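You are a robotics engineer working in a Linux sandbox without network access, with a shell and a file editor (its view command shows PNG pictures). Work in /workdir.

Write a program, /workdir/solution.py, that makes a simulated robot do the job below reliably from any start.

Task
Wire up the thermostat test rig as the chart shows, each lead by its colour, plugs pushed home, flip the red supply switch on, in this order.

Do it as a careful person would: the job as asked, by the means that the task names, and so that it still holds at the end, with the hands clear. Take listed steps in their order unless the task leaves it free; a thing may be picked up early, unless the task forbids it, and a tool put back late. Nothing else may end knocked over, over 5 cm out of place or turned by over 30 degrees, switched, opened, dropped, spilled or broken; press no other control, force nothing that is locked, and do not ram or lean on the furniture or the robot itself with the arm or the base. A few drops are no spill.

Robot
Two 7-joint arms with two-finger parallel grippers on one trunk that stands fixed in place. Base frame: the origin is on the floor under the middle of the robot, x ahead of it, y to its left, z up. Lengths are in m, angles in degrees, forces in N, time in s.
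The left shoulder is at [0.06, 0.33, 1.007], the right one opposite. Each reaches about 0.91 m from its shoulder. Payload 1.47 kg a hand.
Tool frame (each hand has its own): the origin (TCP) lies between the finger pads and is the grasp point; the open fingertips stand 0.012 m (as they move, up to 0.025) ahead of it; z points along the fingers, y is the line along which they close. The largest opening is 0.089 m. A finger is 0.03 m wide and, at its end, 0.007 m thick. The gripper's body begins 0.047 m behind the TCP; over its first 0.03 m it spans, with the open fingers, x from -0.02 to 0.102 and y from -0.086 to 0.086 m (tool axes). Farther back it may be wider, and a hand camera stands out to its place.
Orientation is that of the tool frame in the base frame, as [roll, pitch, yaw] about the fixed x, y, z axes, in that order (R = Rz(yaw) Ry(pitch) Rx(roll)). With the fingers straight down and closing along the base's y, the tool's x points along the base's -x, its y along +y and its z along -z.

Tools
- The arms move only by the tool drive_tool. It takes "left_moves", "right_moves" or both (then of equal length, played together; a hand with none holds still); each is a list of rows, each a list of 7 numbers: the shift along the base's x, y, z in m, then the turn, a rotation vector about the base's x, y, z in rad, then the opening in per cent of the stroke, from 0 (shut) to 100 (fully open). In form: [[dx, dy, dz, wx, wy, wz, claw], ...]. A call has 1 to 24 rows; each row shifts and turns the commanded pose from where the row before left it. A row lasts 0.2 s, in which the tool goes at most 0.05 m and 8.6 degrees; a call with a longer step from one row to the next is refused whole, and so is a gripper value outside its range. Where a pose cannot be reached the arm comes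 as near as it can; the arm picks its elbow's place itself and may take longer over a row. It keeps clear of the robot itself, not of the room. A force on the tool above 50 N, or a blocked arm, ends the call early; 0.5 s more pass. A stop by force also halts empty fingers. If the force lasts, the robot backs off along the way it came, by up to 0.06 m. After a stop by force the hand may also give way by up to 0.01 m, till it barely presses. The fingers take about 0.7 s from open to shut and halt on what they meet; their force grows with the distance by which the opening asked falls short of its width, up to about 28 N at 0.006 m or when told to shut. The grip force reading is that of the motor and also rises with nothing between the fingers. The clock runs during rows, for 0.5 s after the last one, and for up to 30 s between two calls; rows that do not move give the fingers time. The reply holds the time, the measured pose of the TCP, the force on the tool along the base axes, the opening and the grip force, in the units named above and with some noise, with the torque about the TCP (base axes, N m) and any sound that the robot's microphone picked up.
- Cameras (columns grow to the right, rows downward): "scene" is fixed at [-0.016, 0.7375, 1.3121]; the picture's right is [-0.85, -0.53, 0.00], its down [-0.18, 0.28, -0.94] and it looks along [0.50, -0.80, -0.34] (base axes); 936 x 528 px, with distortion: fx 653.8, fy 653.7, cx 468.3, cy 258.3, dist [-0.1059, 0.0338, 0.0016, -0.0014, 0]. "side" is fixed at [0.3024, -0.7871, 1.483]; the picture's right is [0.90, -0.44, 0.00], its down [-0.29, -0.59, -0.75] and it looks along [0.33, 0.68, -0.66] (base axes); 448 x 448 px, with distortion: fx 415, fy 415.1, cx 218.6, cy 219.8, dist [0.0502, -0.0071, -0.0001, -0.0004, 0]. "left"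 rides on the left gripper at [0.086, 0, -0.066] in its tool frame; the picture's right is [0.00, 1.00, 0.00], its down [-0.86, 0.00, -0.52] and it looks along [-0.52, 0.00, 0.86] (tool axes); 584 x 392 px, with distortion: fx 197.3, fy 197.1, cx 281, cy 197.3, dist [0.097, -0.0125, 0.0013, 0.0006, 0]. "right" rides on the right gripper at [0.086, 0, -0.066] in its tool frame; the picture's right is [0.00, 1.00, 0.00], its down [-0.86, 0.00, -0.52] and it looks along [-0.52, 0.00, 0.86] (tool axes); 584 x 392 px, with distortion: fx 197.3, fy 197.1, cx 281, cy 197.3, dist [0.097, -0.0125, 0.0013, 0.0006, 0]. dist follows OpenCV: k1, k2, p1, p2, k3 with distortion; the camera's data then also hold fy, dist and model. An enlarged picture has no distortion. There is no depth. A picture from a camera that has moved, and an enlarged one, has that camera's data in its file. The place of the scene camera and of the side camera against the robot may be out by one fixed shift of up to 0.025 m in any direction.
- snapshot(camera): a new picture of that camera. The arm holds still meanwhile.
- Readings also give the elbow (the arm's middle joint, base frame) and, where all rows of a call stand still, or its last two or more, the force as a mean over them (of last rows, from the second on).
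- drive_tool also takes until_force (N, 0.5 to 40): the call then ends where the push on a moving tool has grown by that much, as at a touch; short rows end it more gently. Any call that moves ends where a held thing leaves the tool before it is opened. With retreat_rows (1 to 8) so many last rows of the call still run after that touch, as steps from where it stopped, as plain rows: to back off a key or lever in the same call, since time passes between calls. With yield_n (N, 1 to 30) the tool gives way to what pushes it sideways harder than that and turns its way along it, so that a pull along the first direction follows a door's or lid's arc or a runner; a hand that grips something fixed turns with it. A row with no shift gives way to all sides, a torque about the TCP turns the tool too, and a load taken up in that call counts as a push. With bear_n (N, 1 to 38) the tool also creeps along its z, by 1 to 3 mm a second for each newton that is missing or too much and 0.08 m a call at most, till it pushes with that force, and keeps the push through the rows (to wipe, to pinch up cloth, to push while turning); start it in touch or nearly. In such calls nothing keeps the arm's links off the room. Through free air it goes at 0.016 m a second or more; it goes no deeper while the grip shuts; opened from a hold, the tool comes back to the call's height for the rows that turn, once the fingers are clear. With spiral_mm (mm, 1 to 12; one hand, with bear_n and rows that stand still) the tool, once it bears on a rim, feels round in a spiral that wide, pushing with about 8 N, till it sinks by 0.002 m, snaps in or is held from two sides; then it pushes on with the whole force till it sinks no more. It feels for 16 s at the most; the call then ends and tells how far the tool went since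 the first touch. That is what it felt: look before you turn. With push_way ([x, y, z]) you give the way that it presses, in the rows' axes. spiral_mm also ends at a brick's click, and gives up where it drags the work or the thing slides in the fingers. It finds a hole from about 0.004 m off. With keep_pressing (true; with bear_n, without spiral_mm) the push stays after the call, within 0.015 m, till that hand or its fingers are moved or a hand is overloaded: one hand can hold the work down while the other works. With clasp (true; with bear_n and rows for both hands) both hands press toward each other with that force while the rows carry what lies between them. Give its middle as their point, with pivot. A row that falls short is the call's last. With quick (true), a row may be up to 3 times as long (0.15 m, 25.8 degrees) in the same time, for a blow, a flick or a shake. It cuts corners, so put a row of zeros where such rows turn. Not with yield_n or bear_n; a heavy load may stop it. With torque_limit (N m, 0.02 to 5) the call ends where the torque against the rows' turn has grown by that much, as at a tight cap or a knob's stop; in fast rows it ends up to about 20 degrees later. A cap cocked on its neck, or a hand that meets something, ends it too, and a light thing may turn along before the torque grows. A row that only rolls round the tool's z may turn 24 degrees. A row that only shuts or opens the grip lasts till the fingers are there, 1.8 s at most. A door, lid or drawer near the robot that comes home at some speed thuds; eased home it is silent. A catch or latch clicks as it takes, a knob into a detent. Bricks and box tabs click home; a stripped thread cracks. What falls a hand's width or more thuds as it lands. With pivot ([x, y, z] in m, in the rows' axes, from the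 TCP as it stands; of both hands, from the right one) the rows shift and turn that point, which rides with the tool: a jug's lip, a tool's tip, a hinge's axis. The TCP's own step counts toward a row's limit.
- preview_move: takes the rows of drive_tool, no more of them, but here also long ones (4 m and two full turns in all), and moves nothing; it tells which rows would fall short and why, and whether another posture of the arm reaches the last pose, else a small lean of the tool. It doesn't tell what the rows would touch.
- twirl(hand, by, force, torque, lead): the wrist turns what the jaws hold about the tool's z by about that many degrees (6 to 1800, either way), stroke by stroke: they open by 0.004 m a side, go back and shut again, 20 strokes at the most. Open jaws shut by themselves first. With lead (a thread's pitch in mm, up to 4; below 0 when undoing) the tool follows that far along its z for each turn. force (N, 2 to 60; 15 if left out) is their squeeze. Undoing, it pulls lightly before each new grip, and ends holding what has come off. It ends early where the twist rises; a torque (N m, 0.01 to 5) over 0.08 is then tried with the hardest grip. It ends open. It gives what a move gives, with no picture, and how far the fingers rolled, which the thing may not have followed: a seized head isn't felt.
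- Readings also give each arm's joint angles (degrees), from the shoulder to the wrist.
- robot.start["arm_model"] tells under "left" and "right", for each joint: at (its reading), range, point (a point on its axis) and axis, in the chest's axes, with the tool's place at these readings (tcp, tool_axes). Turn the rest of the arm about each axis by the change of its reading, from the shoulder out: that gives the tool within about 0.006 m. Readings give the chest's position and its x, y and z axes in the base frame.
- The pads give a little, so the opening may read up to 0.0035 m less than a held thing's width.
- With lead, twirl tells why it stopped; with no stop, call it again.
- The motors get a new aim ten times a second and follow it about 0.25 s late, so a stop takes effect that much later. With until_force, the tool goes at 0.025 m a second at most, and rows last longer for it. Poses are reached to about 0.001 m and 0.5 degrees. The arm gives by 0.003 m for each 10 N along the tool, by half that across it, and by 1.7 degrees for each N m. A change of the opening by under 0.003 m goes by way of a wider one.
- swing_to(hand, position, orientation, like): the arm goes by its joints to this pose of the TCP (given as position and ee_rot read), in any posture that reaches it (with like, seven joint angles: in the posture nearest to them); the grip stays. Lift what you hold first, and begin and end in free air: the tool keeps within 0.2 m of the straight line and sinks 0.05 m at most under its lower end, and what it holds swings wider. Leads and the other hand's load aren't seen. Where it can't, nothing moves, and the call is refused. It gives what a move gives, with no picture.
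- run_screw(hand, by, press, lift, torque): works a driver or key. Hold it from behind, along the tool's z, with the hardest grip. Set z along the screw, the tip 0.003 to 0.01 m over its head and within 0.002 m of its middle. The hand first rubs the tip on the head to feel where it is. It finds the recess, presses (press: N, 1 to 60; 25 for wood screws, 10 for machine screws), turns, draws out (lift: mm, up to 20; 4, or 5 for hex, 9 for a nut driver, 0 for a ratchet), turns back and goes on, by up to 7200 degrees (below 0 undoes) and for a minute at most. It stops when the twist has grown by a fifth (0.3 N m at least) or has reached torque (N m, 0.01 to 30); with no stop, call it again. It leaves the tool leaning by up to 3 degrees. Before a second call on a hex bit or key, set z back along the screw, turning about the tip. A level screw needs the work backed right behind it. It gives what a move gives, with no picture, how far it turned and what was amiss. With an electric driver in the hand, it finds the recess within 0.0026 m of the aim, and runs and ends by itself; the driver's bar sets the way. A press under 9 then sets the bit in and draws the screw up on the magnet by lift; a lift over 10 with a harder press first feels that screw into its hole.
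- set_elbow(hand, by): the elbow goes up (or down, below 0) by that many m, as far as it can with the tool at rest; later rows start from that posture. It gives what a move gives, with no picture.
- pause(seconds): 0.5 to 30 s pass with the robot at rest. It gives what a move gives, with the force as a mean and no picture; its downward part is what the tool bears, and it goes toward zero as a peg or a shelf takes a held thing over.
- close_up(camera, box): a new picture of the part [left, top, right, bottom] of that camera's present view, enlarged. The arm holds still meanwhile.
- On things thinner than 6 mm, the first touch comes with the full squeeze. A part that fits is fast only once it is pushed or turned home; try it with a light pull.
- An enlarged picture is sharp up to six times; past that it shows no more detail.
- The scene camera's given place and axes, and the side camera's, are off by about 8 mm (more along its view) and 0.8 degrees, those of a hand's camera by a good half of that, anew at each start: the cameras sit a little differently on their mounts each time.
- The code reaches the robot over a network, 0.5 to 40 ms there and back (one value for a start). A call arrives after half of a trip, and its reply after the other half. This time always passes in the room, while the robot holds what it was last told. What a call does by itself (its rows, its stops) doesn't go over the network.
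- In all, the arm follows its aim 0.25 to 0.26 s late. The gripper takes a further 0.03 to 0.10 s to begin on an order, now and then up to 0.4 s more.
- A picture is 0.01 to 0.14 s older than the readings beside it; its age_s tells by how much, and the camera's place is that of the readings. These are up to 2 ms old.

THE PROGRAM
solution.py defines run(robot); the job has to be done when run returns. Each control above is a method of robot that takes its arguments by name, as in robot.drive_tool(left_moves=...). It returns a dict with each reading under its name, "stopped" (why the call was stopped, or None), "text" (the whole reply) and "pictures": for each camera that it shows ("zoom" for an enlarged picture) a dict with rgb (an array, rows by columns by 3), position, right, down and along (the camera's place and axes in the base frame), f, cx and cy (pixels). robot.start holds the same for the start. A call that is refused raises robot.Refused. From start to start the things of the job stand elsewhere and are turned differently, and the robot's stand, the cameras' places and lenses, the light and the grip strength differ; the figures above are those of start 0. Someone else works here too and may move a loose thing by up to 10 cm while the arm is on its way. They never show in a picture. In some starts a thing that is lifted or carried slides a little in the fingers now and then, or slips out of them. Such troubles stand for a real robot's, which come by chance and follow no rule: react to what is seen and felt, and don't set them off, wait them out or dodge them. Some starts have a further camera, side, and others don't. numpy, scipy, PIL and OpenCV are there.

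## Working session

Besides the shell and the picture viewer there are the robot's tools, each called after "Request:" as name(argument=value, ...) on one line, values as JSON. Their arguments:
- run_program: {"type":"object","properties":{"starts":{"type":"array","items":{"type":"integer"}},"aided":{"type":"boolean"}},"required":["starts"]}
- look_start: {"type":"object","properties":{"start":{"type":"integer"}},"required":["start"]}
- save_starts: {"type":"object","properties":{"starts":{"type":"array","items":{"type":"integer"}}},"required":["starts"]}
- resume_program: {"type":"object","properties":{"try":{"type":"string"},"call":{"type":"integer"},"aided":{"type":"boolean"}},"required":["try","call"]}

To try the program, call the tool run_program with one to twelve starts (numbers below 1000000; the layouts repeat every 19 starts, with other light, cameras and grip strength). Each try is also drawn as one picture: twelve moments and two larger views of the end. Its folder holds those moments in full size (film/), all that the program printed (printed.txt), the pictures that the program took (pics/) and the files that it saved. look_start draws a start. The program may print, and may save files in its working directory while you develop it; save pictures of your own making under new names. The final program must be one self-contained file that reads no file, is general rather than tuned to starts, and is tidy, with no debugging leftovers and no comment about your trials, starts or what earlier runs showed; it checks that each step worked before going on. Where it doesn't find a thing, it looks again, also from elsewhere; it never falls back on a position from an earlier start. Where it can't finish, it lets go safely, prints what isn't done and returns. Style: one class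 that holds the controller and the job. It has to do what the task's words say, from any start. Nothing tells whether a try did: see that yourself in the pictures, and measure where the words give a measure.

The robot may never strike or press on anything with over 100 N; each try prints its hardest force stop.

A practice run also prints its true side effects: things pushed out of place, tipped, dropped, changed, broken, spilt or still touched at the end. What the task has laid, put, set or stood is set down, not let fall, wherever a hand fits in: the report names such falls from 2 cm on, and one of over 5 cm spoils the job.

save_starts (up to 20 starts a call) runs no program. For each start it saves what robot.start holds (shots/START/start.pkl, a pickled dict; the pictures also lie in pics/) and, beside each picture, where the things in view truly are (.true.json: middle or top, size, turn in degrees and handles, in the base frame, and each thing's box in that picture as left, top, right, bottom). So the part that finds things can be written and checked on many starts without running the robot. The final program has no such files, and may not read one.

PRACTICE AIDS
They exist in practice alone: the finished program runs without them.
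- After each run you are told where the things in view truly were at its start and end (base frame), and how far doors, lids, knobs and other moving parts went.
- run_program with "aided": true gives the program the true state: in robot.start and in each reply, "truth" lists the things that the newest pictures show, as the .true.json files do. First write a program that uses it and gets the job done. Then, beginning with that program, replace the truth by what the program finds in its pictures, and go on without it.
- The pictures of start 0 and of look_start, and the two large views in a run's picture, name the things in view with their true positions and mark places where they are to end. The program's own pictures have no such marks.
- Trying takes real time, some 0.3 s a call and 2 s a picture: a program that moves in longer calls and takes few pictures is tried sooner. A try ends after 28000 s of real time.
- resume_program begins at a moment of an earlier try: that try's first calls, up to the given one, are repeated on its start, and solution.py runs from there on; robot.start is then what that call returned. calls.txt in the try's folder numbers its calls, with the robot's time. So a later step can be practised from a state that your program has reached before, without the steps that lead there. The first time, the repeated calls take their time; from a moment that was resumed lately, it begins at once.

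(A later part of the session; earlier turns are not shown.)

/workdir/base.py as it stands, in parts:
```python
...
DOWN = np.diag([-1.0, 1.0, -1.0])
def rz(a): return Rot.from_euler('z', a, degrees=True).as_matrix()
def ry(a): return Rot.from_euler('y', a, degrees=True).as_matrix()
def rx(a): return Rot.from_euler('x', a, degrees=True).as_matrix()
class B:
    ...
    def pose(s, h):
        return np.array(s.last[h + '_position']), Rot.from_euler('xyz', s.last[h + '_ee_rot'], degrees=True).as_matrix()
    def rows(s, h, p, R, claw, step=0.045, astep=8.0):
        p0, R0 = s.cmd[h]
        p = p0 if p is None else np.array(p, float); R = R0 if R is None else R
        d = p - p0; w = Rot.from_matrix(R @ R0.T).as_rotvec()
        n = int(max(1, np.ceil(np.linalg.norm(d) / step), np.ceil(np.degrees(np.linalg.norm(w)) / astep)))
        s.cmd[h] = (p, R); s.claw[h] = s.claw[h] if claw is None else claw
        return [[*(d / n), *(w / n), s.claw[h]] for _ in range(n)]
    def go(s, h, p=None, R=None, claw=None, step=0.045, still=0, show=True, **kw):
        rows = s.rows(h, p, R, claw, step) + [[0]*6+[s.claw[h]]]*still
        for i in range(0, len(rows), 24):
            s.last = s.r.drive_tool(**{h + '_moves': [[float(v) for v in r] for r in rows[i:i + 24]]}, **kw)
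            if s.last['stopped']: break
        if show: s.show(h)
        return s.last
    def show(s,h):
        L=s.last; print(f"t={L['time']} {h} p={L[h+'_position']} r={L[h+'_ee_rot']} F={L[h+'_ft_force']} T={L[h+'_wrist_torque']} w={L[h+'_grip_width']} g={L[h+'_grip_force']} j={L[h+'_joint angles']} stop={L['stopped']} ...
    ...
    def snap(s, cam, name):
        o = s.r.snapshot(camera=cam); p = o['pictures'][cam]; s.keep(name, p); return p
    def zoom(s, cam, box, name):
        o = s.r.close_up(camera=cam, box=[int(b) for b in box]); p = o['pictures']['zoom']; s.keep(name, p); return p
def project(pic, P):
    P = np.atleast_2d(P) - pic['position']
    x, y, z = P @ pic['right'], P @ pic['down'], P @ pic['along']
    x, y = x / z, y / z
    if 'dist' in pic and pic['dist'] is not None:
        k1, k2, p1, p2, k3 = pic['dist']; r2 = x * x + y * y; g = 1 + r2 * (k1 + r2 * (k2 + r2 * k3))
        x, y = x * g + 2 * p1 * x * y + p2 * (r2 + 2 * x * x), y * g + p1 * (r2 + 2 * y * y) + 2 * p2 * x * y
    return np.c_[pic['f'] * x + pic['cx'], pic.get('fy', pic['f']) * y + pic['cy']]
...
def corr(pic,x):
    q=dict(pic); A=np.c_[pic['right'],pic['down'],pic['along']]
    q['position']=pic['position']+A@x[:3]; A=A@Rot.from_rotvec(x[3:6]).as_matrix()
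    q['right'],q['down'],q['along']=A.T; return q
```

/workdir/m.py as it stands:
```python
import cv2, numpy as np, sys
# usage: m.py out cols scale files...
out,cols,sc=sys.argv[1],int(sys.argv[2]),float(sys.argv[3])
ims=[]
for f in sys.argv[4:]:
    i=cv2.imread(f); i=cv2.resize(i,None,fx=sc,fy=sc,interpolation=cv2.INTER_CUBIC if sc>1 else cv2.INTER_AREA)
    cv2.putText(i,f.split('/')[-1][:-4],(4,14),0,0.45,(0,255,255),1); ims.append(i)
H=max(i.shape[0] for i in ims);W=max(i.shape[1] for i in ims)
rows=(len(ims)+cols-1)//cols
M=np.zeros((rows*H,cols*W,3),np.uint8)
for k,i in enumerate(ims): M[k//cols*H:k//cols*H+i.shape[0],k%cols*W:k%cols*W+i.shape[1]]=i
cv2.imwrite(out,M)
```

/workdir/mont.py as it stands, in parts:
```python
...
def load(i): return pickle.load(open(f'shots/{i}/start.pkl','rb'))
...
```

View /workdir/view/a.png

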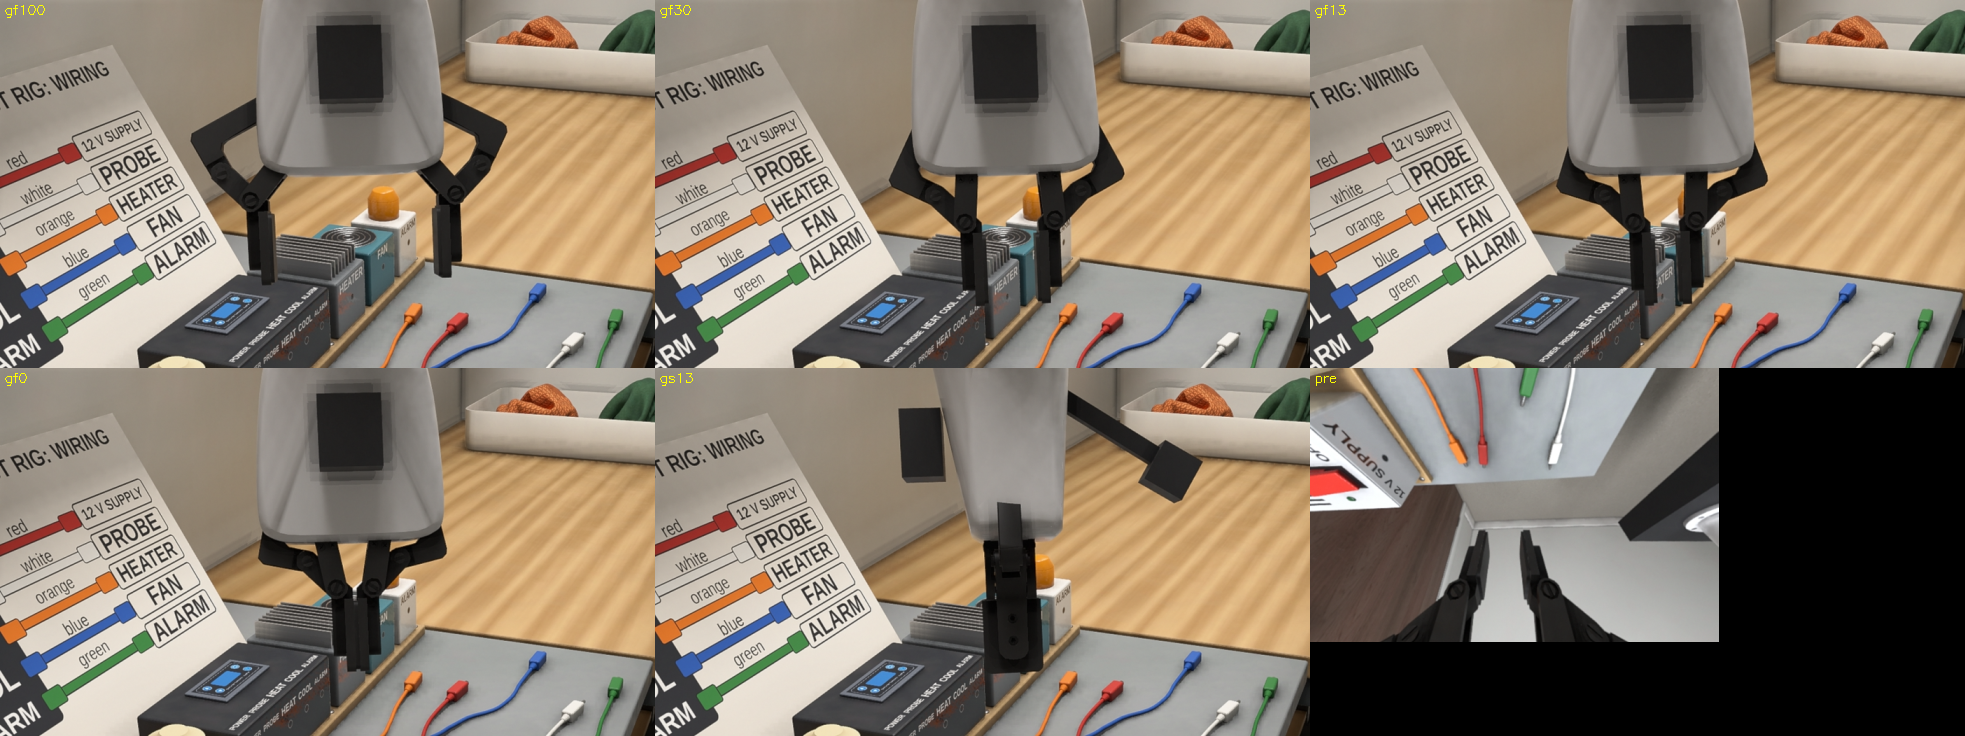

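```bash
cd /workdir; python3 - <<'E'
s=open('base.py').read()
s=s.replace("        p0, R0 = s.cmd[h]\n","        p0, R0 = s.pose(h)\n")
open('base.py','w').write(s)
E
cat base.py > solution.py; cat >> solution.py <<'E'
def run(robot):
    b = B(robot); h='left'
    b.go('right', [0.33, -0.38, 1.1], DOWN)
    pit=15; yaw=83.2
    R=rz(yaw)@ry(-pit)@DOWN
    c,s=np.cos(np.radians(pit)),np.sin(np.radians(pit))
    low=0.0245*c+0.015*s; front=0.0245*s+0.015*c
    u=rz(yaw)@[1,0,0]
    C=np.array([0.531,0.1495,0.746])
    G=C-u*(front+0.003-0.0145); G[2]=0.74+0.001+low
    b.go(h,G+[0,0,0.06],R,25); b.go(h,G+[0,0,0.03],R,25,still=1)
    p=b.snap(h,'pre'); q=project(p,C)[0]; b.zoom(h,[q[0]-60,q[1]-40,q[0]+60,q[1]+40],'prez')
    b.go(h,G+[0,0,0.005],R)
    b.go(h,G-[0,0,0.004],R,until_force=3,step=0.002)
    b.go(h,b.pose(h)[0]+[0,0,0.0015],R)
    p=b.snap(h,'down'); q=project(p,C)[0]; box=[q[0]-60,q[1]-40,q[0]+60,q[1]+40]; b.zoom(h,box,'downz')
    b.go(h,None,None,0,still=2)
    P,Rg=b.pose(h); inh=Rg.T@(C-P); print('inh',inh)
    b.zoom(h,box,'gripz')
    b.go(h,P+[0,0,0.06],R)
    b.zoom(h,box,'liftz')
    R=ry(-pit)@DOWN
    S=np.array([0.6285,0.128,0.7862])
    T=S-[0.024,0,0]-R@inh
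    b.go(h,T+[-0.02,0,0.02],R); b.go(h,T+[-0.01,0,0.0],R,still=1); b.go(h,T+[-0.01,0,0.0],R,still=1)
    b.snap(h,'ins'); b.zoom(h,box,'insz')
    sc=robot.start['pictures']['scene']; q=project(sc,S)[0]; sbox=[q[0]-78,q[1]-50,q[0]+78,q[1]+38]
    b.zoom('scene',sbox,'sc0')
    for i in range(24):
        b.last=robot.drive_tool(left_moves=[[0.001,0,0,0,0,0,0]]+[[0,0,0,0,0,0,0]]*3); b.show(h)
        if 'sound' in b.last['text'] : print(b.last['text'])
        if abs(b.last['left_ft_force'][0])>20: break
    b.zoom(h,box,'inz'); b.zoom('scene',sbox,'sc1')
    b.go(h,None,None,22,still=2)
    b.go(h,b.pose(h)[0]+[-0.005,0,0.04],R)
    b.snap(h,'out'); b.zoom('scene',sbox,'sc2'); b.snap('scene','sc3')
E
```

```text
(no output)
```

Request:
run_program(starts=[1])

```text
start 1: the program ran to its end; ended at 50 s after 51 calls; force stops 0; side effects: none; picture: runs/005_start1/film.png
truly, at the start (base frame, m): red lead middle [0.529, -0.069, 0.743]; red plug middle [0.531, 0.15, 0.746], turned 104.0 degrees; red plug middle [0.535, -0.287, 0.746], turned 115.0 degrees; white lead middle [0.432, -0.064, 0.744]; white plug middle [0.432, 0.158, 0.746], turned 83.0 degrees; white plug middle [0.41, -0.284, 0.746], turned 78.0 degrees; orange lead middle [0.578, -0.073, 0.743]; orange plug middle [0.564, 0.146, 0.746], turned 129.0 degrees; orange plug middle [0.587, -0.293, 0.746], turned 115.0 degrees; blue lead middle [0.525, -0.179, 0.744]; blue plug middle [0.56, 0.034, 0.746], turned 9.0 degrees; blue plug middle [0.475, -0.391, 0.746], turned 134.0 degrees; green lead middle [0.413, -0.136, 0.743]; green plug middle [0.472, 0.076, 0.746], turned 123.0 degrees; green plug middle [0.381, -0.352, 0.746], turned 83.0 degrees; red supply switch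 middle [0.659, 0.128, 0.825], turned to -12.0 degrees (shut -12.0, open 12.0)
truly, at the end (base frame, m): red lead middle [0.529, -0.034, 0.754]; red plug middle [0.615, 0.128, 0.786], turned 76.0 degrees; red plug middle [0.535, -0.25, 0.746], turned 0.0 degrees; white lead middle [0.432, -0.064, 0.744]; white plug middle [0.432, 0.158, 0.746], turned 83.0 degrees; white plug middle [0.41, -0.284, 0.746], turned 78.0 degrees; orange lead middle [0.578, -0.073, 0.743]; orange plug middle [0.564, 0.146, 0.746], turned 129.0 degrees; orange plug middle [0.587, -0.293, 0.746], turned 115.0 degrees; blue lead middle [0.515, -0.175, 0.744]; blue plug middle [0.561, 0.039, 0.746], turned -14.0 degrees; blue plug middle [0.475, -0.391, 0.746], turned 172.0 degrees; green lead middle [0.413, -0.136, 0.743]; green plug middle [0.472, 0.076, 0.746], turned 123.0 degrees; green plug middle [0.381, -0.352, 0.746], turned 83.0 degrees; red supply switch middle [0.659, 0.128, 0.825], turned to -12.0 degrees (shut -12.0, open 12.0)
truly, parts that move: red supply switch turns from -12 (shut) to 12 (open) degrees: -12 at the start, -12 to -12 on the way, -12 at the end
e
t=32.5 left p=[0.5979, 0.128, 0.8092] r=[-179.9, 14.9, -179.8] F=[-2.9, -0.7, 3.7] T=[-0.02, 0.0, -0.04] w=0.0124 g=22.8 j=[12.2, 25.0, 9.2, 116.7, -20.8, 26.0, -141.9] stop=None
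t=33.8 left p=[0.5981, 0.1282, 0.8092] r=[-179.9, 14.9, 180.0] F=[-2.0, -2.4, 3.3] T=[-0.07, -0.05, -0.08] w=0.0124 g=23.1 j=[12.1, 25.0, 9.4, 116.7, -20.7, 26.0, -142.2] stop=None
t=35.1 left p=[0.5992, 0.1281, 0.8092] r=[-179.9, 14.9, -179.9] F=[-5.0, -0.4, 3.5] T=[-0.02, 0.0, -0.01] w=0.0124 g=22.7 j=[12.1, 25.2, 9.3, 116.3, -20.7, 26.2, -142.2] stop=None
t=36.5 left p=[0.5997, 0.128, 0.8092] r=[180.0, 14.8, -179.9] F=[-7.2, -0.3, 3.8] T=[-0.06, 0.02, 0.0] w=0.0124 g=22.8 j=[12.1, 25.3, 9.4, 116.1, -20.7, 26.4, -142.2] stop=None
t=37.8 left p=[0.6002, 0.1281, 0.8092] r=[179.8, 14.9, 179.8] F=[-6.7, -1.7, 3.8] T=[-0.01, 0.03, -0.01] w=0.0124 g=22.7 j=[12.2, 25.4, 9.3, 116.1, -21.0, 26.3, -142.2] stop=None
t=39.1 left p=[0.6004, 0.1281, 0.8093] r=[179.8, 14.8, 179.8] F=[-8.4, -0.7, 3.1] T=[0.0, 0.09, -0.03] w=0.0124 g=22.8 j=[12.1, 25.4, 9.4, 115.9, -20.8, 26.6, -142.5] stop=None
t=40.4 left p=[0.6011, 0.1282, 0.8093] r=[179.8, 14.8, 179.7] F=[-10.1, -0.4, 5.4] T=[0.01, 0.04, -0.03] w=0.0124 g=22.5 j=[12.0, 25.5, 9.4, 115.8, -20.8, 26.6, -142.5] stop=None
t=41.7 left p=[0.6027, 0.1282, 0.809] r=[179.9, 14.9, 179.7] F=[-8.1, -1.1, 4.1] T=[-0.02, 0.05, -0.03] w=0.0124 g=23.0 j=[12.0, 25.7, 9.4, 115.5, -20.8, 26.5, -142.6] stop=None
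t=43.0 left p=[0.6046, 0.1282, 0.8089] r=[179.9, 14.9, 179.8] F=[-7.3, -0.9, 5.0] T=[-0.04, 0.05, 0.0] w=0.0124 g=22.9 j=[12.0, 26.0, 9.4, 115.1, -20.8, 26.7, -142.6] stop=None
t=44.3 left p=[0.6046, 0.1282, 0.8089] r=[179.9, 14.9, 179.8] F=[-7.9, -0.5, 4.1] T=[-0.01, 0.06, -0.04] w=0.0124 g=22.8 j=[12.0, 26.0, 9.4, 115.1, -20.8, 26.7, -142.6] stop=None
t=45.6 left p=[0.6049, 0.1281, 0.8089] r=[179.9, 14.9, 179.8] F=[-9.0, -0.9, 4.6] T=[-0.01, 0.06, -0.02] w=0.0124 g=22.7 j=[12.0, 26.0, 9.4, 115.0, -20.8, 26.8, -142.7] stop=None
t=47.0 left p=[0.6052, 0.1281, 0.809] r=[179.8, 14.8, 179.8] F=[-12.7, -0.8, 6.2] T=[-0.02, 0.06, 0.03] w=0.0124 g=23.2 j=[11.9, 26.1, 9.5, 114.8, -20.7, 27.0, -142.8] stop=None
t=49.3 left p=[0.6052, 0.1281, 0.809] r=[179.9, 14.8, 179.8] F=[0.4, 0.5, -0.1] T=[0.03, -0.04, 0.01] w=0.0194 g=0.1 j=[11.9, 26.0, 9.5, 114.9, -20.7, 26.9, -142.7] stop=None
t=50.1 left p=[0.604, 0.1295, 0.8486] r=[-179.9, 15.4, -179.7] F=[0.7, -0.8, 0.2] T=[-0.02, -0.02, -0.01] w=0.0194 g=0.2 j=[10.4, 21.2, 11.4, 115.1, -18.5, 30.9, -144.4] stop=None
```

```bash
cd /workdir; d=runs/005_start1; cut -c1-140 $d/printed.txt | head -32; python3 m.py view/a.png 3 1 $d/{pre,prez,downz,gripz,liftz,insz,inz,ins,out}.png;  python3 m.py view/b.png 2 0.8 $d/sc{0,1,2,3}.png
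```

```text
t=1.6 right p=[0.3299, -0.3832, 1.1001] r=[179.8, 0.0, 180.0] F=[-0.5, 0.1, 0.1] T=[0.03, -0.01, -0.01] w=0.0887 g=0.0 j=[51.5, -54.2, -34.1
t=4.3 left p=[0.5315, 0.1401, 0.8271] r=[179.9, 15.1, -96.6] F=[-0.5, -0.9, 1.2] T=[0.01, 0.02, 0.02] w=0.0217 g=0.1 j=[32.6, 21.6, -6.0, 11
t=5.2 left p=[0.5293, 0.1402, 0.8006] r=[-180.0, 15.1, -97.1] F=[-0.5, 0.7, -0.4] T=[0.04, -0.02, -0.03] w=0.0217 g=0.1 j=[32.5, 24.0, -5.9,
t=6.0 left p=[0.5309, 0.1406, 0.7743] r=[-179.9, 15.0, -96.5] F=[0.2, -0.3, 1.1] T=[0.03, 0.06, 0.02] w=0.0217 g=0.1 j=[32.2, 27.3, -6.0, 11
t=7.5 left p=[0.5296, 0.1404, 0.7683] r=[-179.9, 15.0, -96.6] F=[-0.3, 0.0, -0.1] T=[-0.01, 0.01, 0.0] w=0.0217 g=0.5 j=[32.2, 27.9, -5.9, 1
t=8.2 left p=[0.5287, 0.1397, 0.7691] r=[-179.9, 15.0, -97.1] F=[-0.9, -0.1, 0.8] T=[-0.04, 0.02, -0.02] w=0.0217 g=0.1 j=[32.3, 27.6, -5.8,
t=9.6 left p=[0.529, 0.1401, 0.7693] r=[179.6, 14.8, -97.2] F=[0.1, 0.0, 0.3] T=[0.01, 0.0, 0.03] w=0.0124 g=23.0 j=[31.9, 27.7, -5.6, 114.7
inh [-0.00330694 -0.00098042  0.02496704]
t=10.6 left p=[0.5281, 0.1401, 0.8305] r=[-179.7, 14.8, -96.6] F=[0.3, 0.0, -1.4] T=[-0.03, -0.02, -0.03] w=0.0124 g=22.5 j=[31.9, 20.4, -5.
t=13.3 left p=[0.575, 0.1291, 0.8283] r=[-179.9, 15.2, -179.8] F=[0.8, -0.8, -0.1] T=[-0.02, 0.0, -0.03] w=0.0124 g=23.0 j=[12.4, 19.3, 9.9,
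t=14.2 left p=[0.5838, 0.1288, 0.8104] r=[180.0, 14.9, 179.7] F=[-0.1, -0.1, -0.2] T=[0.02, -0.01, 0.04] w=0.0124 g=22.9 j=[12.5, 22.8, 9.3,
t=15.2 left p=[0.585, 0.1282, 0.8097] r=[-180.0, 14.9, -179.8] F=[0.6, -0.6, -0.6] T=[-0.01, -0.02, 0.01] w=0.0124 g=22.8 j=[12.8, 23.1, 9.1
t=16.7 left p=[0.5861, 0.1289, 0.8097] r=[-180.0, 14.9, -179.7] F=[0.1, 0.1, -0.1] T=[0.02, 0.01, 0.0] w=0.0124 g=23.4 j=[12.7, 23.2, 9.1, 1
t=18.1 left p=[0.587, 0.1289, 0.8099] r=[-180.0, 14.9, -179.7] F=[-0.2, -0.4, 0.1] T=[0.02, 0.02, 0.0] w=0.0124 g=22.6 j=[12.6, 23.3, 9.1, 1
t=19.4 left p=[0.5883, 0.1293, 0.8088] r=[-180.0, 14.9, -179.7] F=[0.3, -0.8, 0.0] T=[0.04, 0.04, -0.03] w=0.0124 g=23.1 j=[12.6, 23.6, 9.0,
t=20.7 left p=[0.5892, 0.1297, 0.8088] r=[-180.0, 14.9, -179.7] F=[0.0, 0.4, -0.4] T=[0.0, -0.03, 0.04] w=0.0124 g=22.6 j=[12.5, 23.7, 9.1, 
t=22.0 left p=[0.5905, 0.129, 0.8087] r=[-180.0, 14.9, -179.7] F=[-0.6, 0.3, 0.2] T=[0.01, -0.04, 0.03] w=0.0124 g=22.9 j=[12.5, 23.9, 9.1, 
t=23.3 left p=[0.5917, 0.1294, 0.8087] r=[-180.0, 14.9, -179.7] F=[-0.3, 0.0, 0.4] T=[0.0, 0.04, 0.03] w=0.0124 g=22.7 j=[12.4, 24.1, 9.1, 1
t=24.6 left p=[0.5929, 0.1297, 0.8088] r=[-180.0, 14.9, -179.7] F=[0.4, -0.4, -1.1] T=[-0.01, 0.02, -0.01] w=0.0124 g=23.1 j=[12.4, 24.2, 9.
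t=25.9 left p=[0.5943, 0.1292, 0.8086] r=[-180.0, 14.9, -179.7] F=[0.3, -0.4, 0.1] T=[-0.02, 0.04, 0.0] w=0.0124 g=22.7 j=[12.4, 24.5, 9.1, 
t=27.2 left p=[0.595, 0.1293, 0.8084] r=[-180.0, 14.9, -179.7] F=[0.1, -0.1, 0.0] T=[0.02, -0.02, 0.03] w=0.0124 g=23.0 j=[12.3, 24.6, 9.1, 
t=28.6 left p=[0.5961, 0.1296, 0.8085] r=[-180.0, 14.9, -179.7] F=[-0.3, -0.8, -0.3] T=[0.01, 0.0, 0.0] w=0.0124 g=22.7 j=[12.3, 24.7, 9.1, 
t=29.9 left p=[0.597, 0.1283, 0.8091] r=[-179.9, 14.9, -179.9] F=[-2.0, -2.1, 1.6] T=[-0.05, -0.05, -0.09] w=0.0124 g=23.1 j=[12.2, 24.8, 9.
t=31.2 left p=[0.597, 0.1283, 0.8091] r=[-179.9, 14.9, -179.9] F=[-1.5, -2.2, 0.9] T=[-0.04, -0.01, -0.04] w=0.0124 g=22.9 j=[12.2, 24.8, 9.
t=32.5 left p=[0.5979, 0.128, 0.8092] r=[-179.9, 14.9, -179.8] F=[-2.9, -0.7, 3.7] T=[-0.02, 0.0, -0.04] w=0.0124 g=22.8 j=[12.2, 25.0, 9.2,
t=33.8 left p=[0.5981, 0.1282, 0.8092] r=[-179.9, 14.9, 180.0] F=[-2.0, -2.4, 3.3] T=[-0.07, -0.05, -0.08] w=0.0124 g=23.1 j=[12.1, 25.0, 9.
t=35.1 left p=[0.5992, 0.1281, 0.8092] r=[-179.9, 14.9, -179.9] F=[-5.0, -0.4, 3.5] T=[-0.02, 0.0, -0.01] w=0.0124 g=22.7 j=[12.1, 25.2, 9.3
t=36.5 left p=[0.5997, 0.128, 0.8092] r=[180.0, 14.8, -179.9] F=[-7.2, -0.3, 3.8] T=[-0.06, 0.02, 0.0] w=0.0124 g=22.8 j=[12.1, 25.3, 9.4, 1
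t=37.8 left p=[0.6002, 0.1281, 0.8092] r=[179.8, 14.9, 179.8] F=[-6.7, -1.7, 3.8] T=[-0.01, 0.03, -0.01] w=0.0124 g=22.7 j=[12.2, 25.4, 9.3,
t=39.1 left p=[0.6004, 0.1281, 0.8093] r=[179.8, 14.8, 179.8] F=[-8.4, -0.7, 3.1] T=[0.0, 0.09, -0.03] w=0.0124 g=22.8 j=[12.1, 25.4, 9.4, 1
t=40.4 left p=[0.6011, 0.1282, 0.8093] r=[179.8, 14.8, 179.7] F=[-10.1, -0.4, 5.4] T=[0.01, 0.04, -0.03] w=0.0124 g=22.5 j=[12.0, 25.5, 9.4,
t=41.7 left p=[0.6027, 0.1282, 0.809] r=[179.9, 14.9, 179.7] F=[-8.1, -1.1, 4.1] T=[-0.02, 0.05, -0.03] w=0.0124 g=23.0 j=[12.0, 25.7, 9.4, 
```

View /workdir/view/a.png

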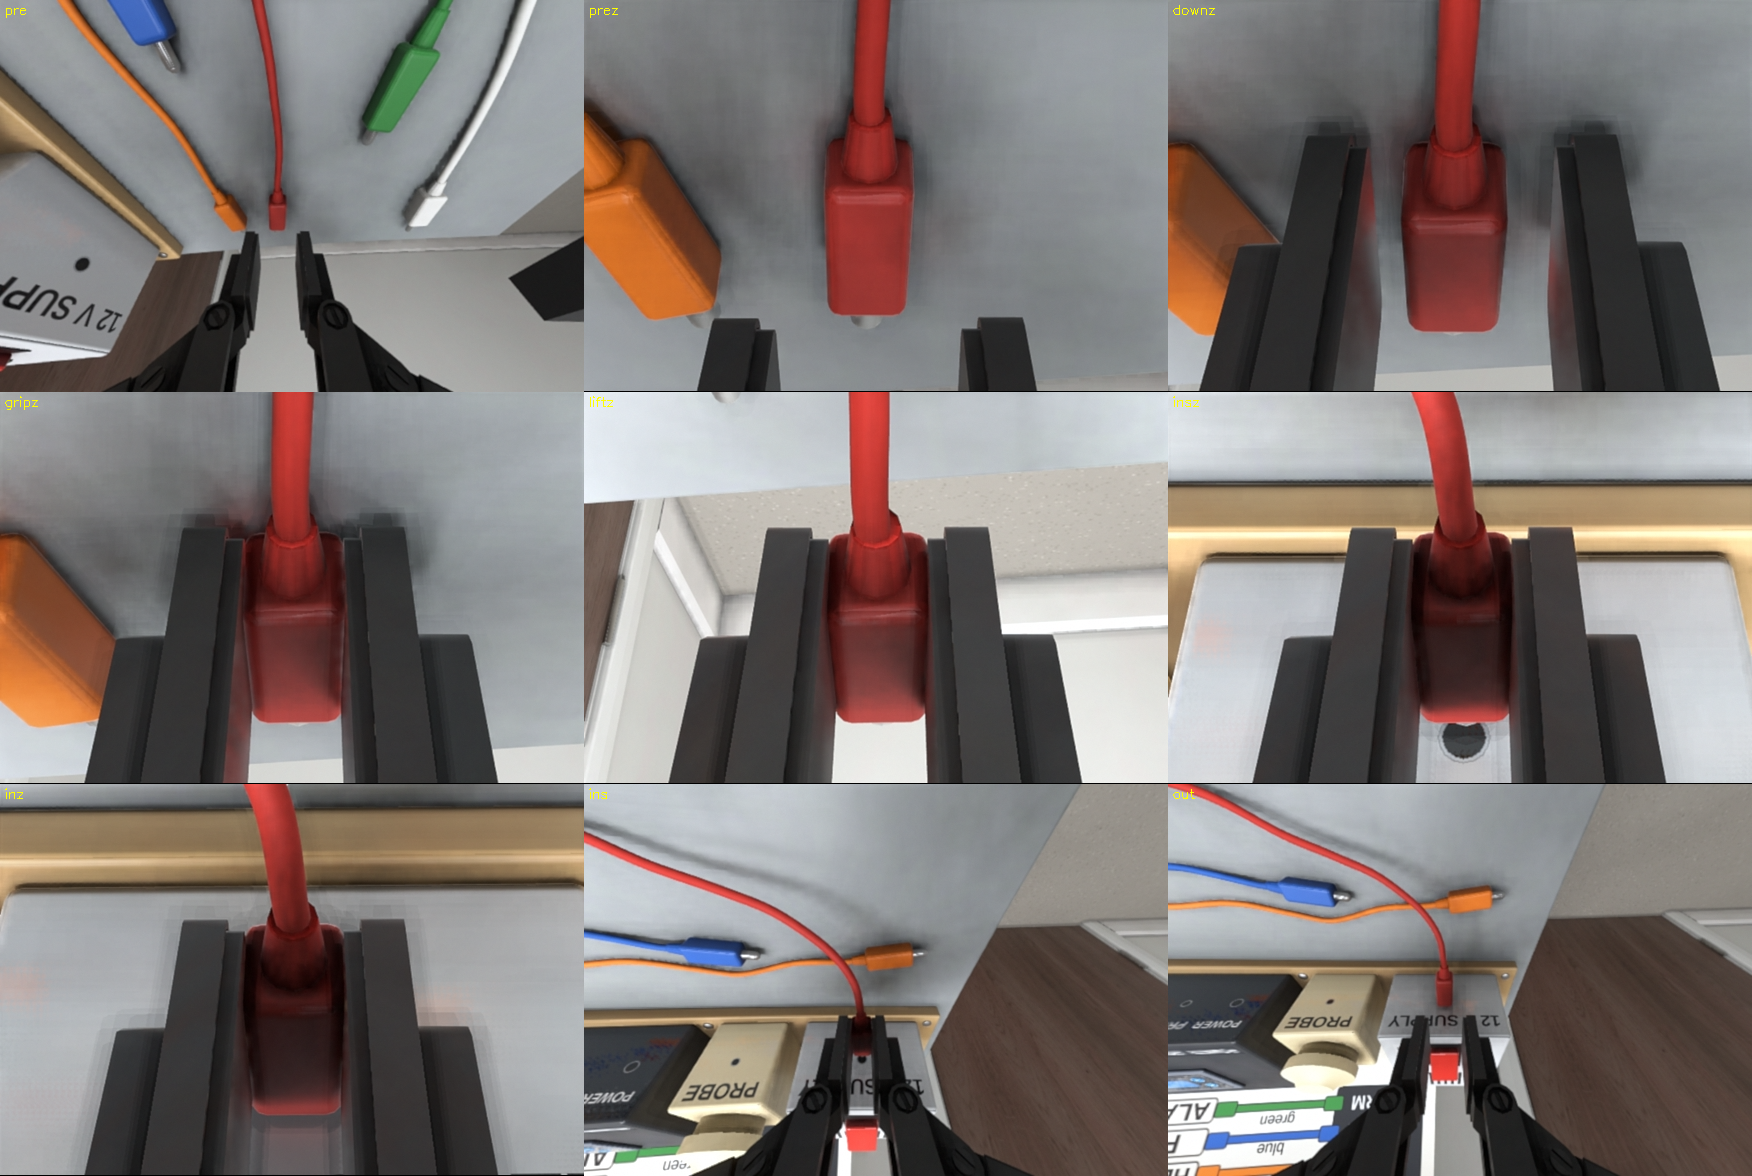

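View /workdir/view/b.png

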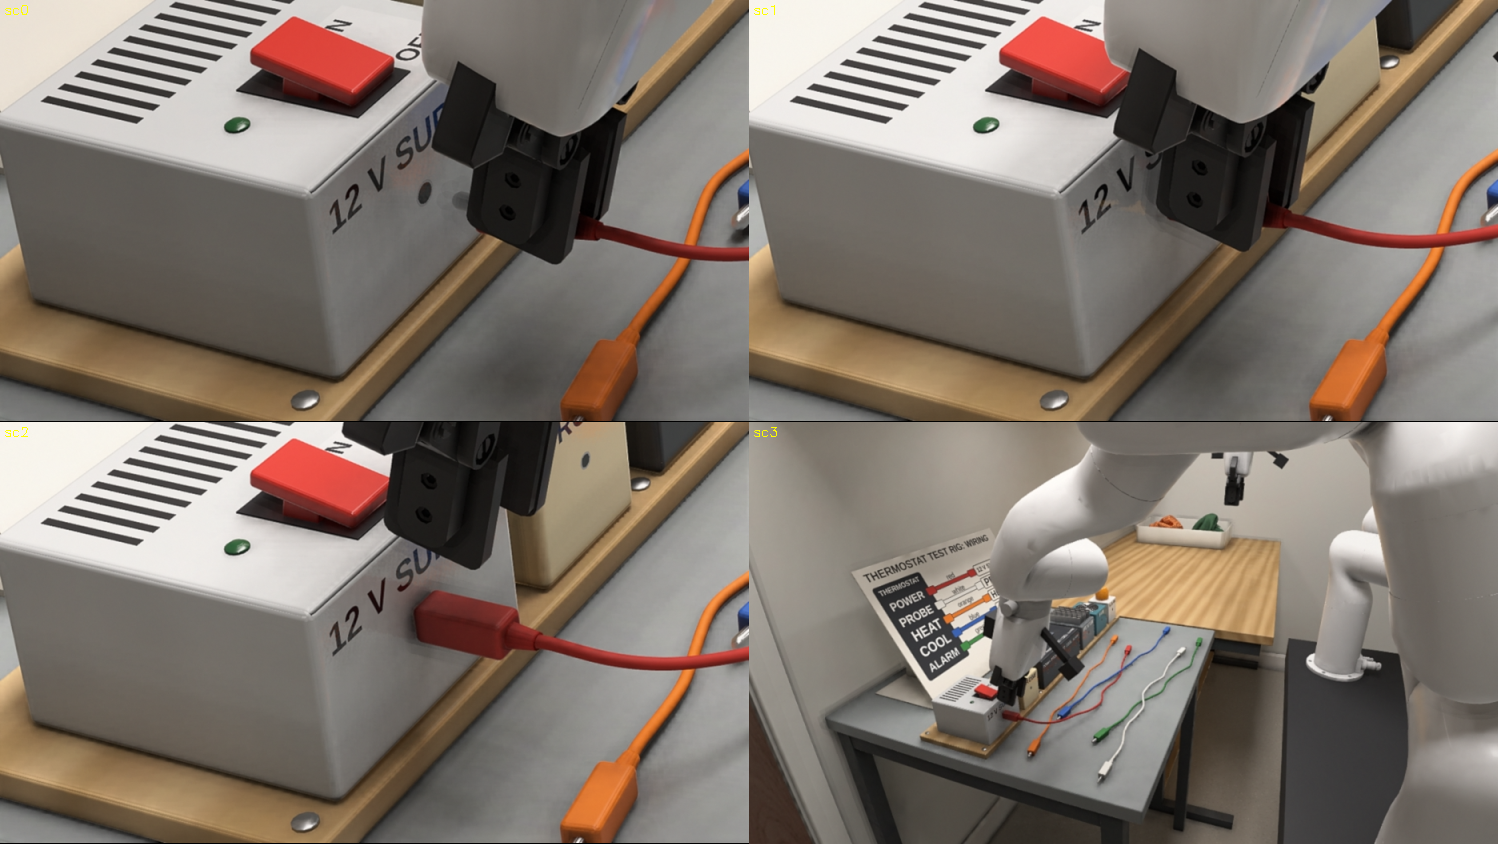

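```bash
cd /workdir; cat base.py > solution.py; cat >> solution.py <<'E'
def ori(yaw,pit,lean=0): return rz(yaw)@rx(lean)@ry(-pit)@DOWN
def prev(b,h,wps):
    p0,R0=b.pose(h); rows=[]
    for p,R in wps:
        p=np.array(p); rows.append([float(v) for v in [*(p-p0),*Rot.from_matrix(R@R0.T).as_rotvec(),50]]); p0,R0=p,R
    return b.r.preview_move(**{h+'_moves':rows})
def run(robot):
    b = B(robot)
    b.go('right', [0.36, -0.42, 1.05], DOWN); b.go('left', [0.36, 0.3, 1.05], DOWN)
    o=prev(b,'left',[([0.6,0.05,0.85],ori(90,15)),([0.6,0.05,0.77],ori(90,15)),([0.6,-0.2,0.82],ori(0,15)),([0.705,-0.2,0.81],ori(0,15))]); print(o)
    o=prev(b,'left',[([0.6,0.05,0.85],ori(90,15)),([0.6,0.05,0.77],ori(90,15))]); print(o)
    o=prev(b,'right',[([0.6,-0.45,0.85],ori(-90,15)),([0.6,-0.45,0.77],ori(-90,15)),([0.6,-0.49,0.82],ori(0,15)),([0.705,-0.49,0.81],ori(0,15))]); print(o)
    o=prev(b,'right',[([0.6,-0.05,0.85],ori(90,15)),([0.6,-0.05,0.77],ori(90,15)),([0.6,-0.2,0.82],ori(0,15)),([0.705,-0.2,0.81],ori(0,15))]); print(o)
    for h in ('left','right'):
      for pit in (10,20,30):
        for x in (0.555,0.605,0.655,0.705):
            s=''
            for y in np.arange(0.25,-0.51,-0.05):
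                if (h=='left' and y<-0.26) or (h=='right' and y>0.11): s+=' '; continue
                sg=1 if h=='left' else -1
                o=prev(b,h,[([x-0.12,np.clip(y,-0.45,-0.2) if h=='right' else 0.1,0.85],ori(sg*90,pit)),([x-0.08,y,0.82],ori(0,pit)),([x,y,0.81],ori(0,pit))])
                s+='.' if 'short' in o['text'] and 'no row' not in o['text'].lower() else 'O'
            print(h,pit,x,s)
E
```

```text
(no output)
```

Request:
run_program(starts=[0])

```text
start 0: the program ran to its end; ended at 12 s after 294 calls; force stops 0; side effects: none; picture: runs/006_start0/film.png
truly, at the start (base frame, m): red lead middle [0.625, -0.165, 0.743]; red plug middle [0.634, 0.055, 0.746], turned 93.0 degrees; red plug middle [0.616, -0.386, 0.746], turned 111.0 degrees; white lead middle [0.491, -0.255, 0.743]; white plug middle [0.489, -0.033, 0.746], turned 104.0 degrees; white plug middle [0.491, -0.477, 0.746], turned 96.0 degrees; orange lead middle [0.585, -0.162, 0.743]; orange plug middle [0.596, 0.058, 0.746], turned 123.0 degrees; orange plug middle [0.573, -0.382, 0.746], turned 107.0 degrees; blue lead middle [0.676, -0.241, 0.743]; blue plug middle [0.67, -0.021, 0.746], turned 117.0 degrees; blue plug middle [0.682, -0.461, 0.746], turned 116.0 degrees; green lead middle [0.643, -0.237, 0.743]; green plug middle [0.641, -0.017, 0.746], turned 110.0 degrees; green plug middle [0.644, -0.457, 0.746], turned 99.0 degrees; red supply switch middle [0.759, 0.028, 0.825], turned to -12.0 degrees (shut -12.0, open 12.0)
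truly, at the end (base frame, m): red lead middle [0.625, -0.165, 0.743]; red plug middle [0.634, 0.055, 0.746], turned 93.0 degrees; red plug middle [0.616, -0.386, 0.746], turned 111.0 degrees; white lead middle [0.491, -0.255, 0.743]; white plug middle [0.489, -0.033, 0.746], turned 104.0 degrees; white plug middle [0.491, -0.477, 0.746], turned 96.0 degrees; orange lead middle [0.585, -0.162, 0.743]; orange plug middle [0.596, 0.058, 0.746], turned 123.0 degrees; orange plug middle [0.573, -0.382, 0.746], turned 107.0 degrees; blue lead middle [0.676, -0.241, 0.743]; blue plug middle [0.67, -0.021, 0.746], turned 117.0 degrees; blue plug middle [0.682, -0.461, 0.746], turned 116.0 degrees; green lead middle [0.643, -0.237, 0.743]; green plug middle [0.641, -0.017, 0.746], turned 110.0 degrees; green plug middle [0.644, -0.457, 0.746], turned 99.0 degrees; red supply switch middle [0.759, 0.028, 0.825], turned to -12.0 degrees (shut -12.0, open 12.0)
truly, parts that move: red supply switch turns from -12 (shut) to 12 (open) degrees: -12 at the start, -12 to -12 on the way, -12 at the end
t=1.4 right p=[0.3587, -0.4202, 1.0491] r=[179.8, 0.0, -179.9] F=[-0.1, 0.3, -0.1] T=[0.0, 0.01, -0.02] w=0.0889 g=0.0 j=[64.3, -64.5, -46.2, 129.0, -41.6, 102.3, -150.8] stop=None
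t=3.5 left p=[0.3607, 0.3025, 1.0491] r=[-179.9, 0.0, -179.9] F=[0.2, -0.1, 0.6] T=[-0.04, -0.03, 0.05] w=0.0888 g=0.1 j=[28.3, -36.9, -16.9, 134.4, -10.1, 81.4, -163.8] stop=None
{'stopped': None, 'text': 'left hand would fall short: row 4 (row 4: the arm is stretched; short by 0.093 m and 0.0 degrees; no clear posture reaches the last pose from here)', 'left hand would fall short': 'row 4 (row 4: the arm is stretched; short by 0.093 m and 0.0 degrees; no clear posture reaches the last pose from here)', 'pictures': {}}
{'stopped': None, 'text': 'every row is in reach', 'every row is in reach': '', 'pictures': {}}
{'stopped': None, 'text': 'every row is in reach', 'every row is in reach': '', 'pictures': {}}
{'stopped': None, 'text': 'right hand would fall short: row 1, 2, 3 (row 1: joint 7 at its end (1 is at the shoulder); short by 0.152 m and 29.0 degrees; another posture of the arm reaches the last pose)', 'right hand would fall short': 'row 1, 2, 3 (row 1: joint 7 at its end (1 is at the shoulder); short by 0.152 m and 29.0 degrees; another posture of the arm reaches the last pose)', 'pictures': {}}
left 10 0.555 OOOOOOOOOO.     
left 10 0.605 OOOOOOOOO..     
left 10 0.655 OOOOOOOO...     
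left 10 0.705 OOOOOOO....     
left 20 0.555 OOOOOOOOOOO     
left 20 0.605 OOOOOOOOOO.     
left 20 0.655 OOOOOOOOO..     
left 20 0.705 OOOOOOOO...     
left 30 0.555 OOOOOOOOOOO     
left 30 0.605 OOOOOOOOOOO     
left 30 0.655 OOOOOOOOOO.     
left 30 0.705 OOOOOOOOO..     
right 10 0.555    OOOOOOOOOOOOO
right 10 0.605    OOOOOOOOOOOOO
right 10 0.655    OOOOOOOOOOOOO
right 10 0.705    .OOOOOOOOOOOO
right 20 0.555    OOOOOOOOOOOOO
right 20 0.605    OOOOOOOOOOOOO
right 20 0.655    OOOOOOOOOOOOO
right 20 0.705    OOOOOOOOOOOOO
right 30 0.555    OOOOOOOOOOOOO
right 30 0.605    OOOOOOOOOOOOO
right 30 0.655    OOOOOOOOOOOOO
right 30 0.705    OOOOOOOOOOOOO
```

```bash
cd /workdir; cut -c1-900 runs/006_start0/printed.txt
```

```text
t=1.4 right p=[0.3587, -0.4202, 1.0491] r=[179.8, 0.0, -179.9] F=[-0.1, 0.3, -0.1] T=[0.0, 0.01, -0.02] w=0.0889 g=0.0 j=[64.3, -64.5, -46.2, 129.0, -41.6, 102.3, -150.8] stop=None
t=3.5 left p=[0.3607, 0.3025, 1.0491] r=[-179.9, 0.0, -179.9] F=[0.2, -0.1, 0.6] T=[-0.04, -0.03, 0.05] w=0.0888 g=0.1 j=[28.3, -36.9, -16.9, 134.4, -10.1, 81.4, -163.8] stop=None
{'stopped': None, 'text': 'left hand would fall short: row 4 (row 4: the arm is stretched; short by 0.093 m and 0.0 degrees; no clear posture reaches the last pose from here)', 'left hand would fall short': 'row 4 (row 4: the arm is stretched; short by 0.093 m and 0.0 degrees; no clear posture reaches the last pose from here)', 'pictures': {}}
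{'stopped': None, 'text': 'every row is in reach', 'every row is in reach': '', 'pictures': {}}
{'stopped': None, 'text': 'every row is in reach', 'every row is in reach': '', 'pictures': {}}
{'stopped': None, 'text': 'right hand would fall short: row 1, 2, 3 (row 1: joint 7 at its end (1 is at the shoulder); short by 0.152 m and 29.0 degrees; another posture of the arm reaches the last pose)', 'right hand would fall short': 'row 1, 2, 3 (row 1: joint 7 at its end (1 is at the shoulder); short by 0.152 m and 29.0 degrees; another posture of the arm reaches the last pose)', 'pictures': {}}
left 10 0.555 OOOOOOOOOO.     
left 10 0.605 OOOOOOOOO..     
left 10 0.655 OOOOOOOO...     
left 10 0.705 OOOOOOO....     
left 20 0.555 OOOOOOOOOOO     
left 20 0.605 OOOOOOOOOO.     
left 20 0.655 OOOOOOOOO..     
left 20 0.705 OOOOOOOO...     
left 30 0.555 OOOOOOOOOOO     
left 30 0.605 OOOOOOOOOOO     
left 30 0.655 OOOOOOOOOO.     
left 30 0.705 OOOOOOOOO..     
right 10 0.555    OOOOOOOOOOOOO
right 10 0.605    OOOOOOOOOOOOO
right 10 0.655    OOOOOOOOOOOOO
right 10 0.705    .OOOOOOOOOOOO
right 20 0.555    OOOOOOOOOOOOO
right 20 0.605    OOOOOOOOOOOOO
right 20 0.655    OOOOOOOOOOOOO
right 20 0.705    OOOOOOOOOOOOO
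right 30 0.555    OOOOOOOOOOOOO
right 30 0.605    OOOOOOOOOOOOO
right 30 0.655    OOOOOOOOOOOOO
right 30 0.705    OOOOOOOOOOOOO
```

```bash
cd /workdir; grep -n "stop=[^N]" runs/005_start1/printed.txt | cut -c130-; cat > t1.py <<'E'
from base import *
x=np.load('runs/003_start1/cal_right.npy')
L=lambda d,n: corr(pickle.load(open(f'runs/{d}_start1/{n}.pkl','rb')),x)
X0,Y0,Z0=0.6297,-0.0962,0.7854
def rect(p,P):
    uv=project(p,P.reshape(-1,3)).astype(np.float32).reshape(*P.shape[:2],2)
    return cv2.remap(p['rgb'][:,:,::-1],uv[...,0],uv[...,1],cv2.INTER_CUBIC), uv
res=0.0004
ys=np.arange(0.31,-0.37,-res); zs=np.arange(0.09,-0.06,-res)
Y,Z=np.meshgrid(ys,zs); P=np.dstack([np.full(Y.shape,X0),Y0+Y,Z0+Z])
out=np.zeros((*Y.shape,3),np.uint8); best=np.full(Y.shape,9.)
for i in range(8):
    p=L('002',f'frontz{i}'); im,uv=rect(p,P); d=abs(P[...,1]-p['position'][1]); m=d<best; out[m]=im[m]; best[m]=d[m]
for y in np.arange(0.3,-0.37,-0.02): u=int((0.31-y)/res); cv2.line(out,(u,0),(u,10),(0,255,255)); cv2.putText(out,f'{y*1000:.0f}',(u-12,22),0,0.35,(0,255,255))
for z in np.arange(0.08,-0.06,-0.01): v=int((0.09-z)/res); cv2.line(out,(0,v),(10,v),(0,255,255)); cv2.putText(out,f'{z*1000:.0f}',(12,v+3),0,0.35,(0,255,255))
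a=out
xs=np.arange(0.2,-0.06,-res); Y,X=np.meshgrid(ys,xs); outs=[a]
for z,n in ((0.028,'top'),(-0.034,'topz')):
    P=np.dstack([X0+X,Y0+Y,np.full(Y.shape,Z0+z)]); out,_=rect(L('002',n),P)
    for y in np.arange(0.3,-0.37,-0.02): u=int((0.31-y)/res); cv2.line(out,(u,0),(u,10),(0,255,255)); cv2.putText(out,f'{y*1000:.0f}',(u-12,22),0,0.35,(0,255,255))
    for z in np.arange(0.18,-0.06,-0.02): v=int((0.2-z)/res); cv2.line(out,(0,v),(10,v),(0,255,255)); cv2.putText(out,f'{z*1000:.0f}',(12,v+3),0,0.35,(0,255,255))
    outs.append(out)
cv2.imwrite('view/a.png',np.vstack([outs[0],outs[1],outs[2][400:]]))
E
python3 t1.py
```

```text
27.9, -5.9, 114.8, -16.4, 43.9, -57.2] stop=stopped in row 5 (left hand): the force on the tool changed by as much as was asked; the commanded pose now lies on the row's line, as far along as the tool got
```

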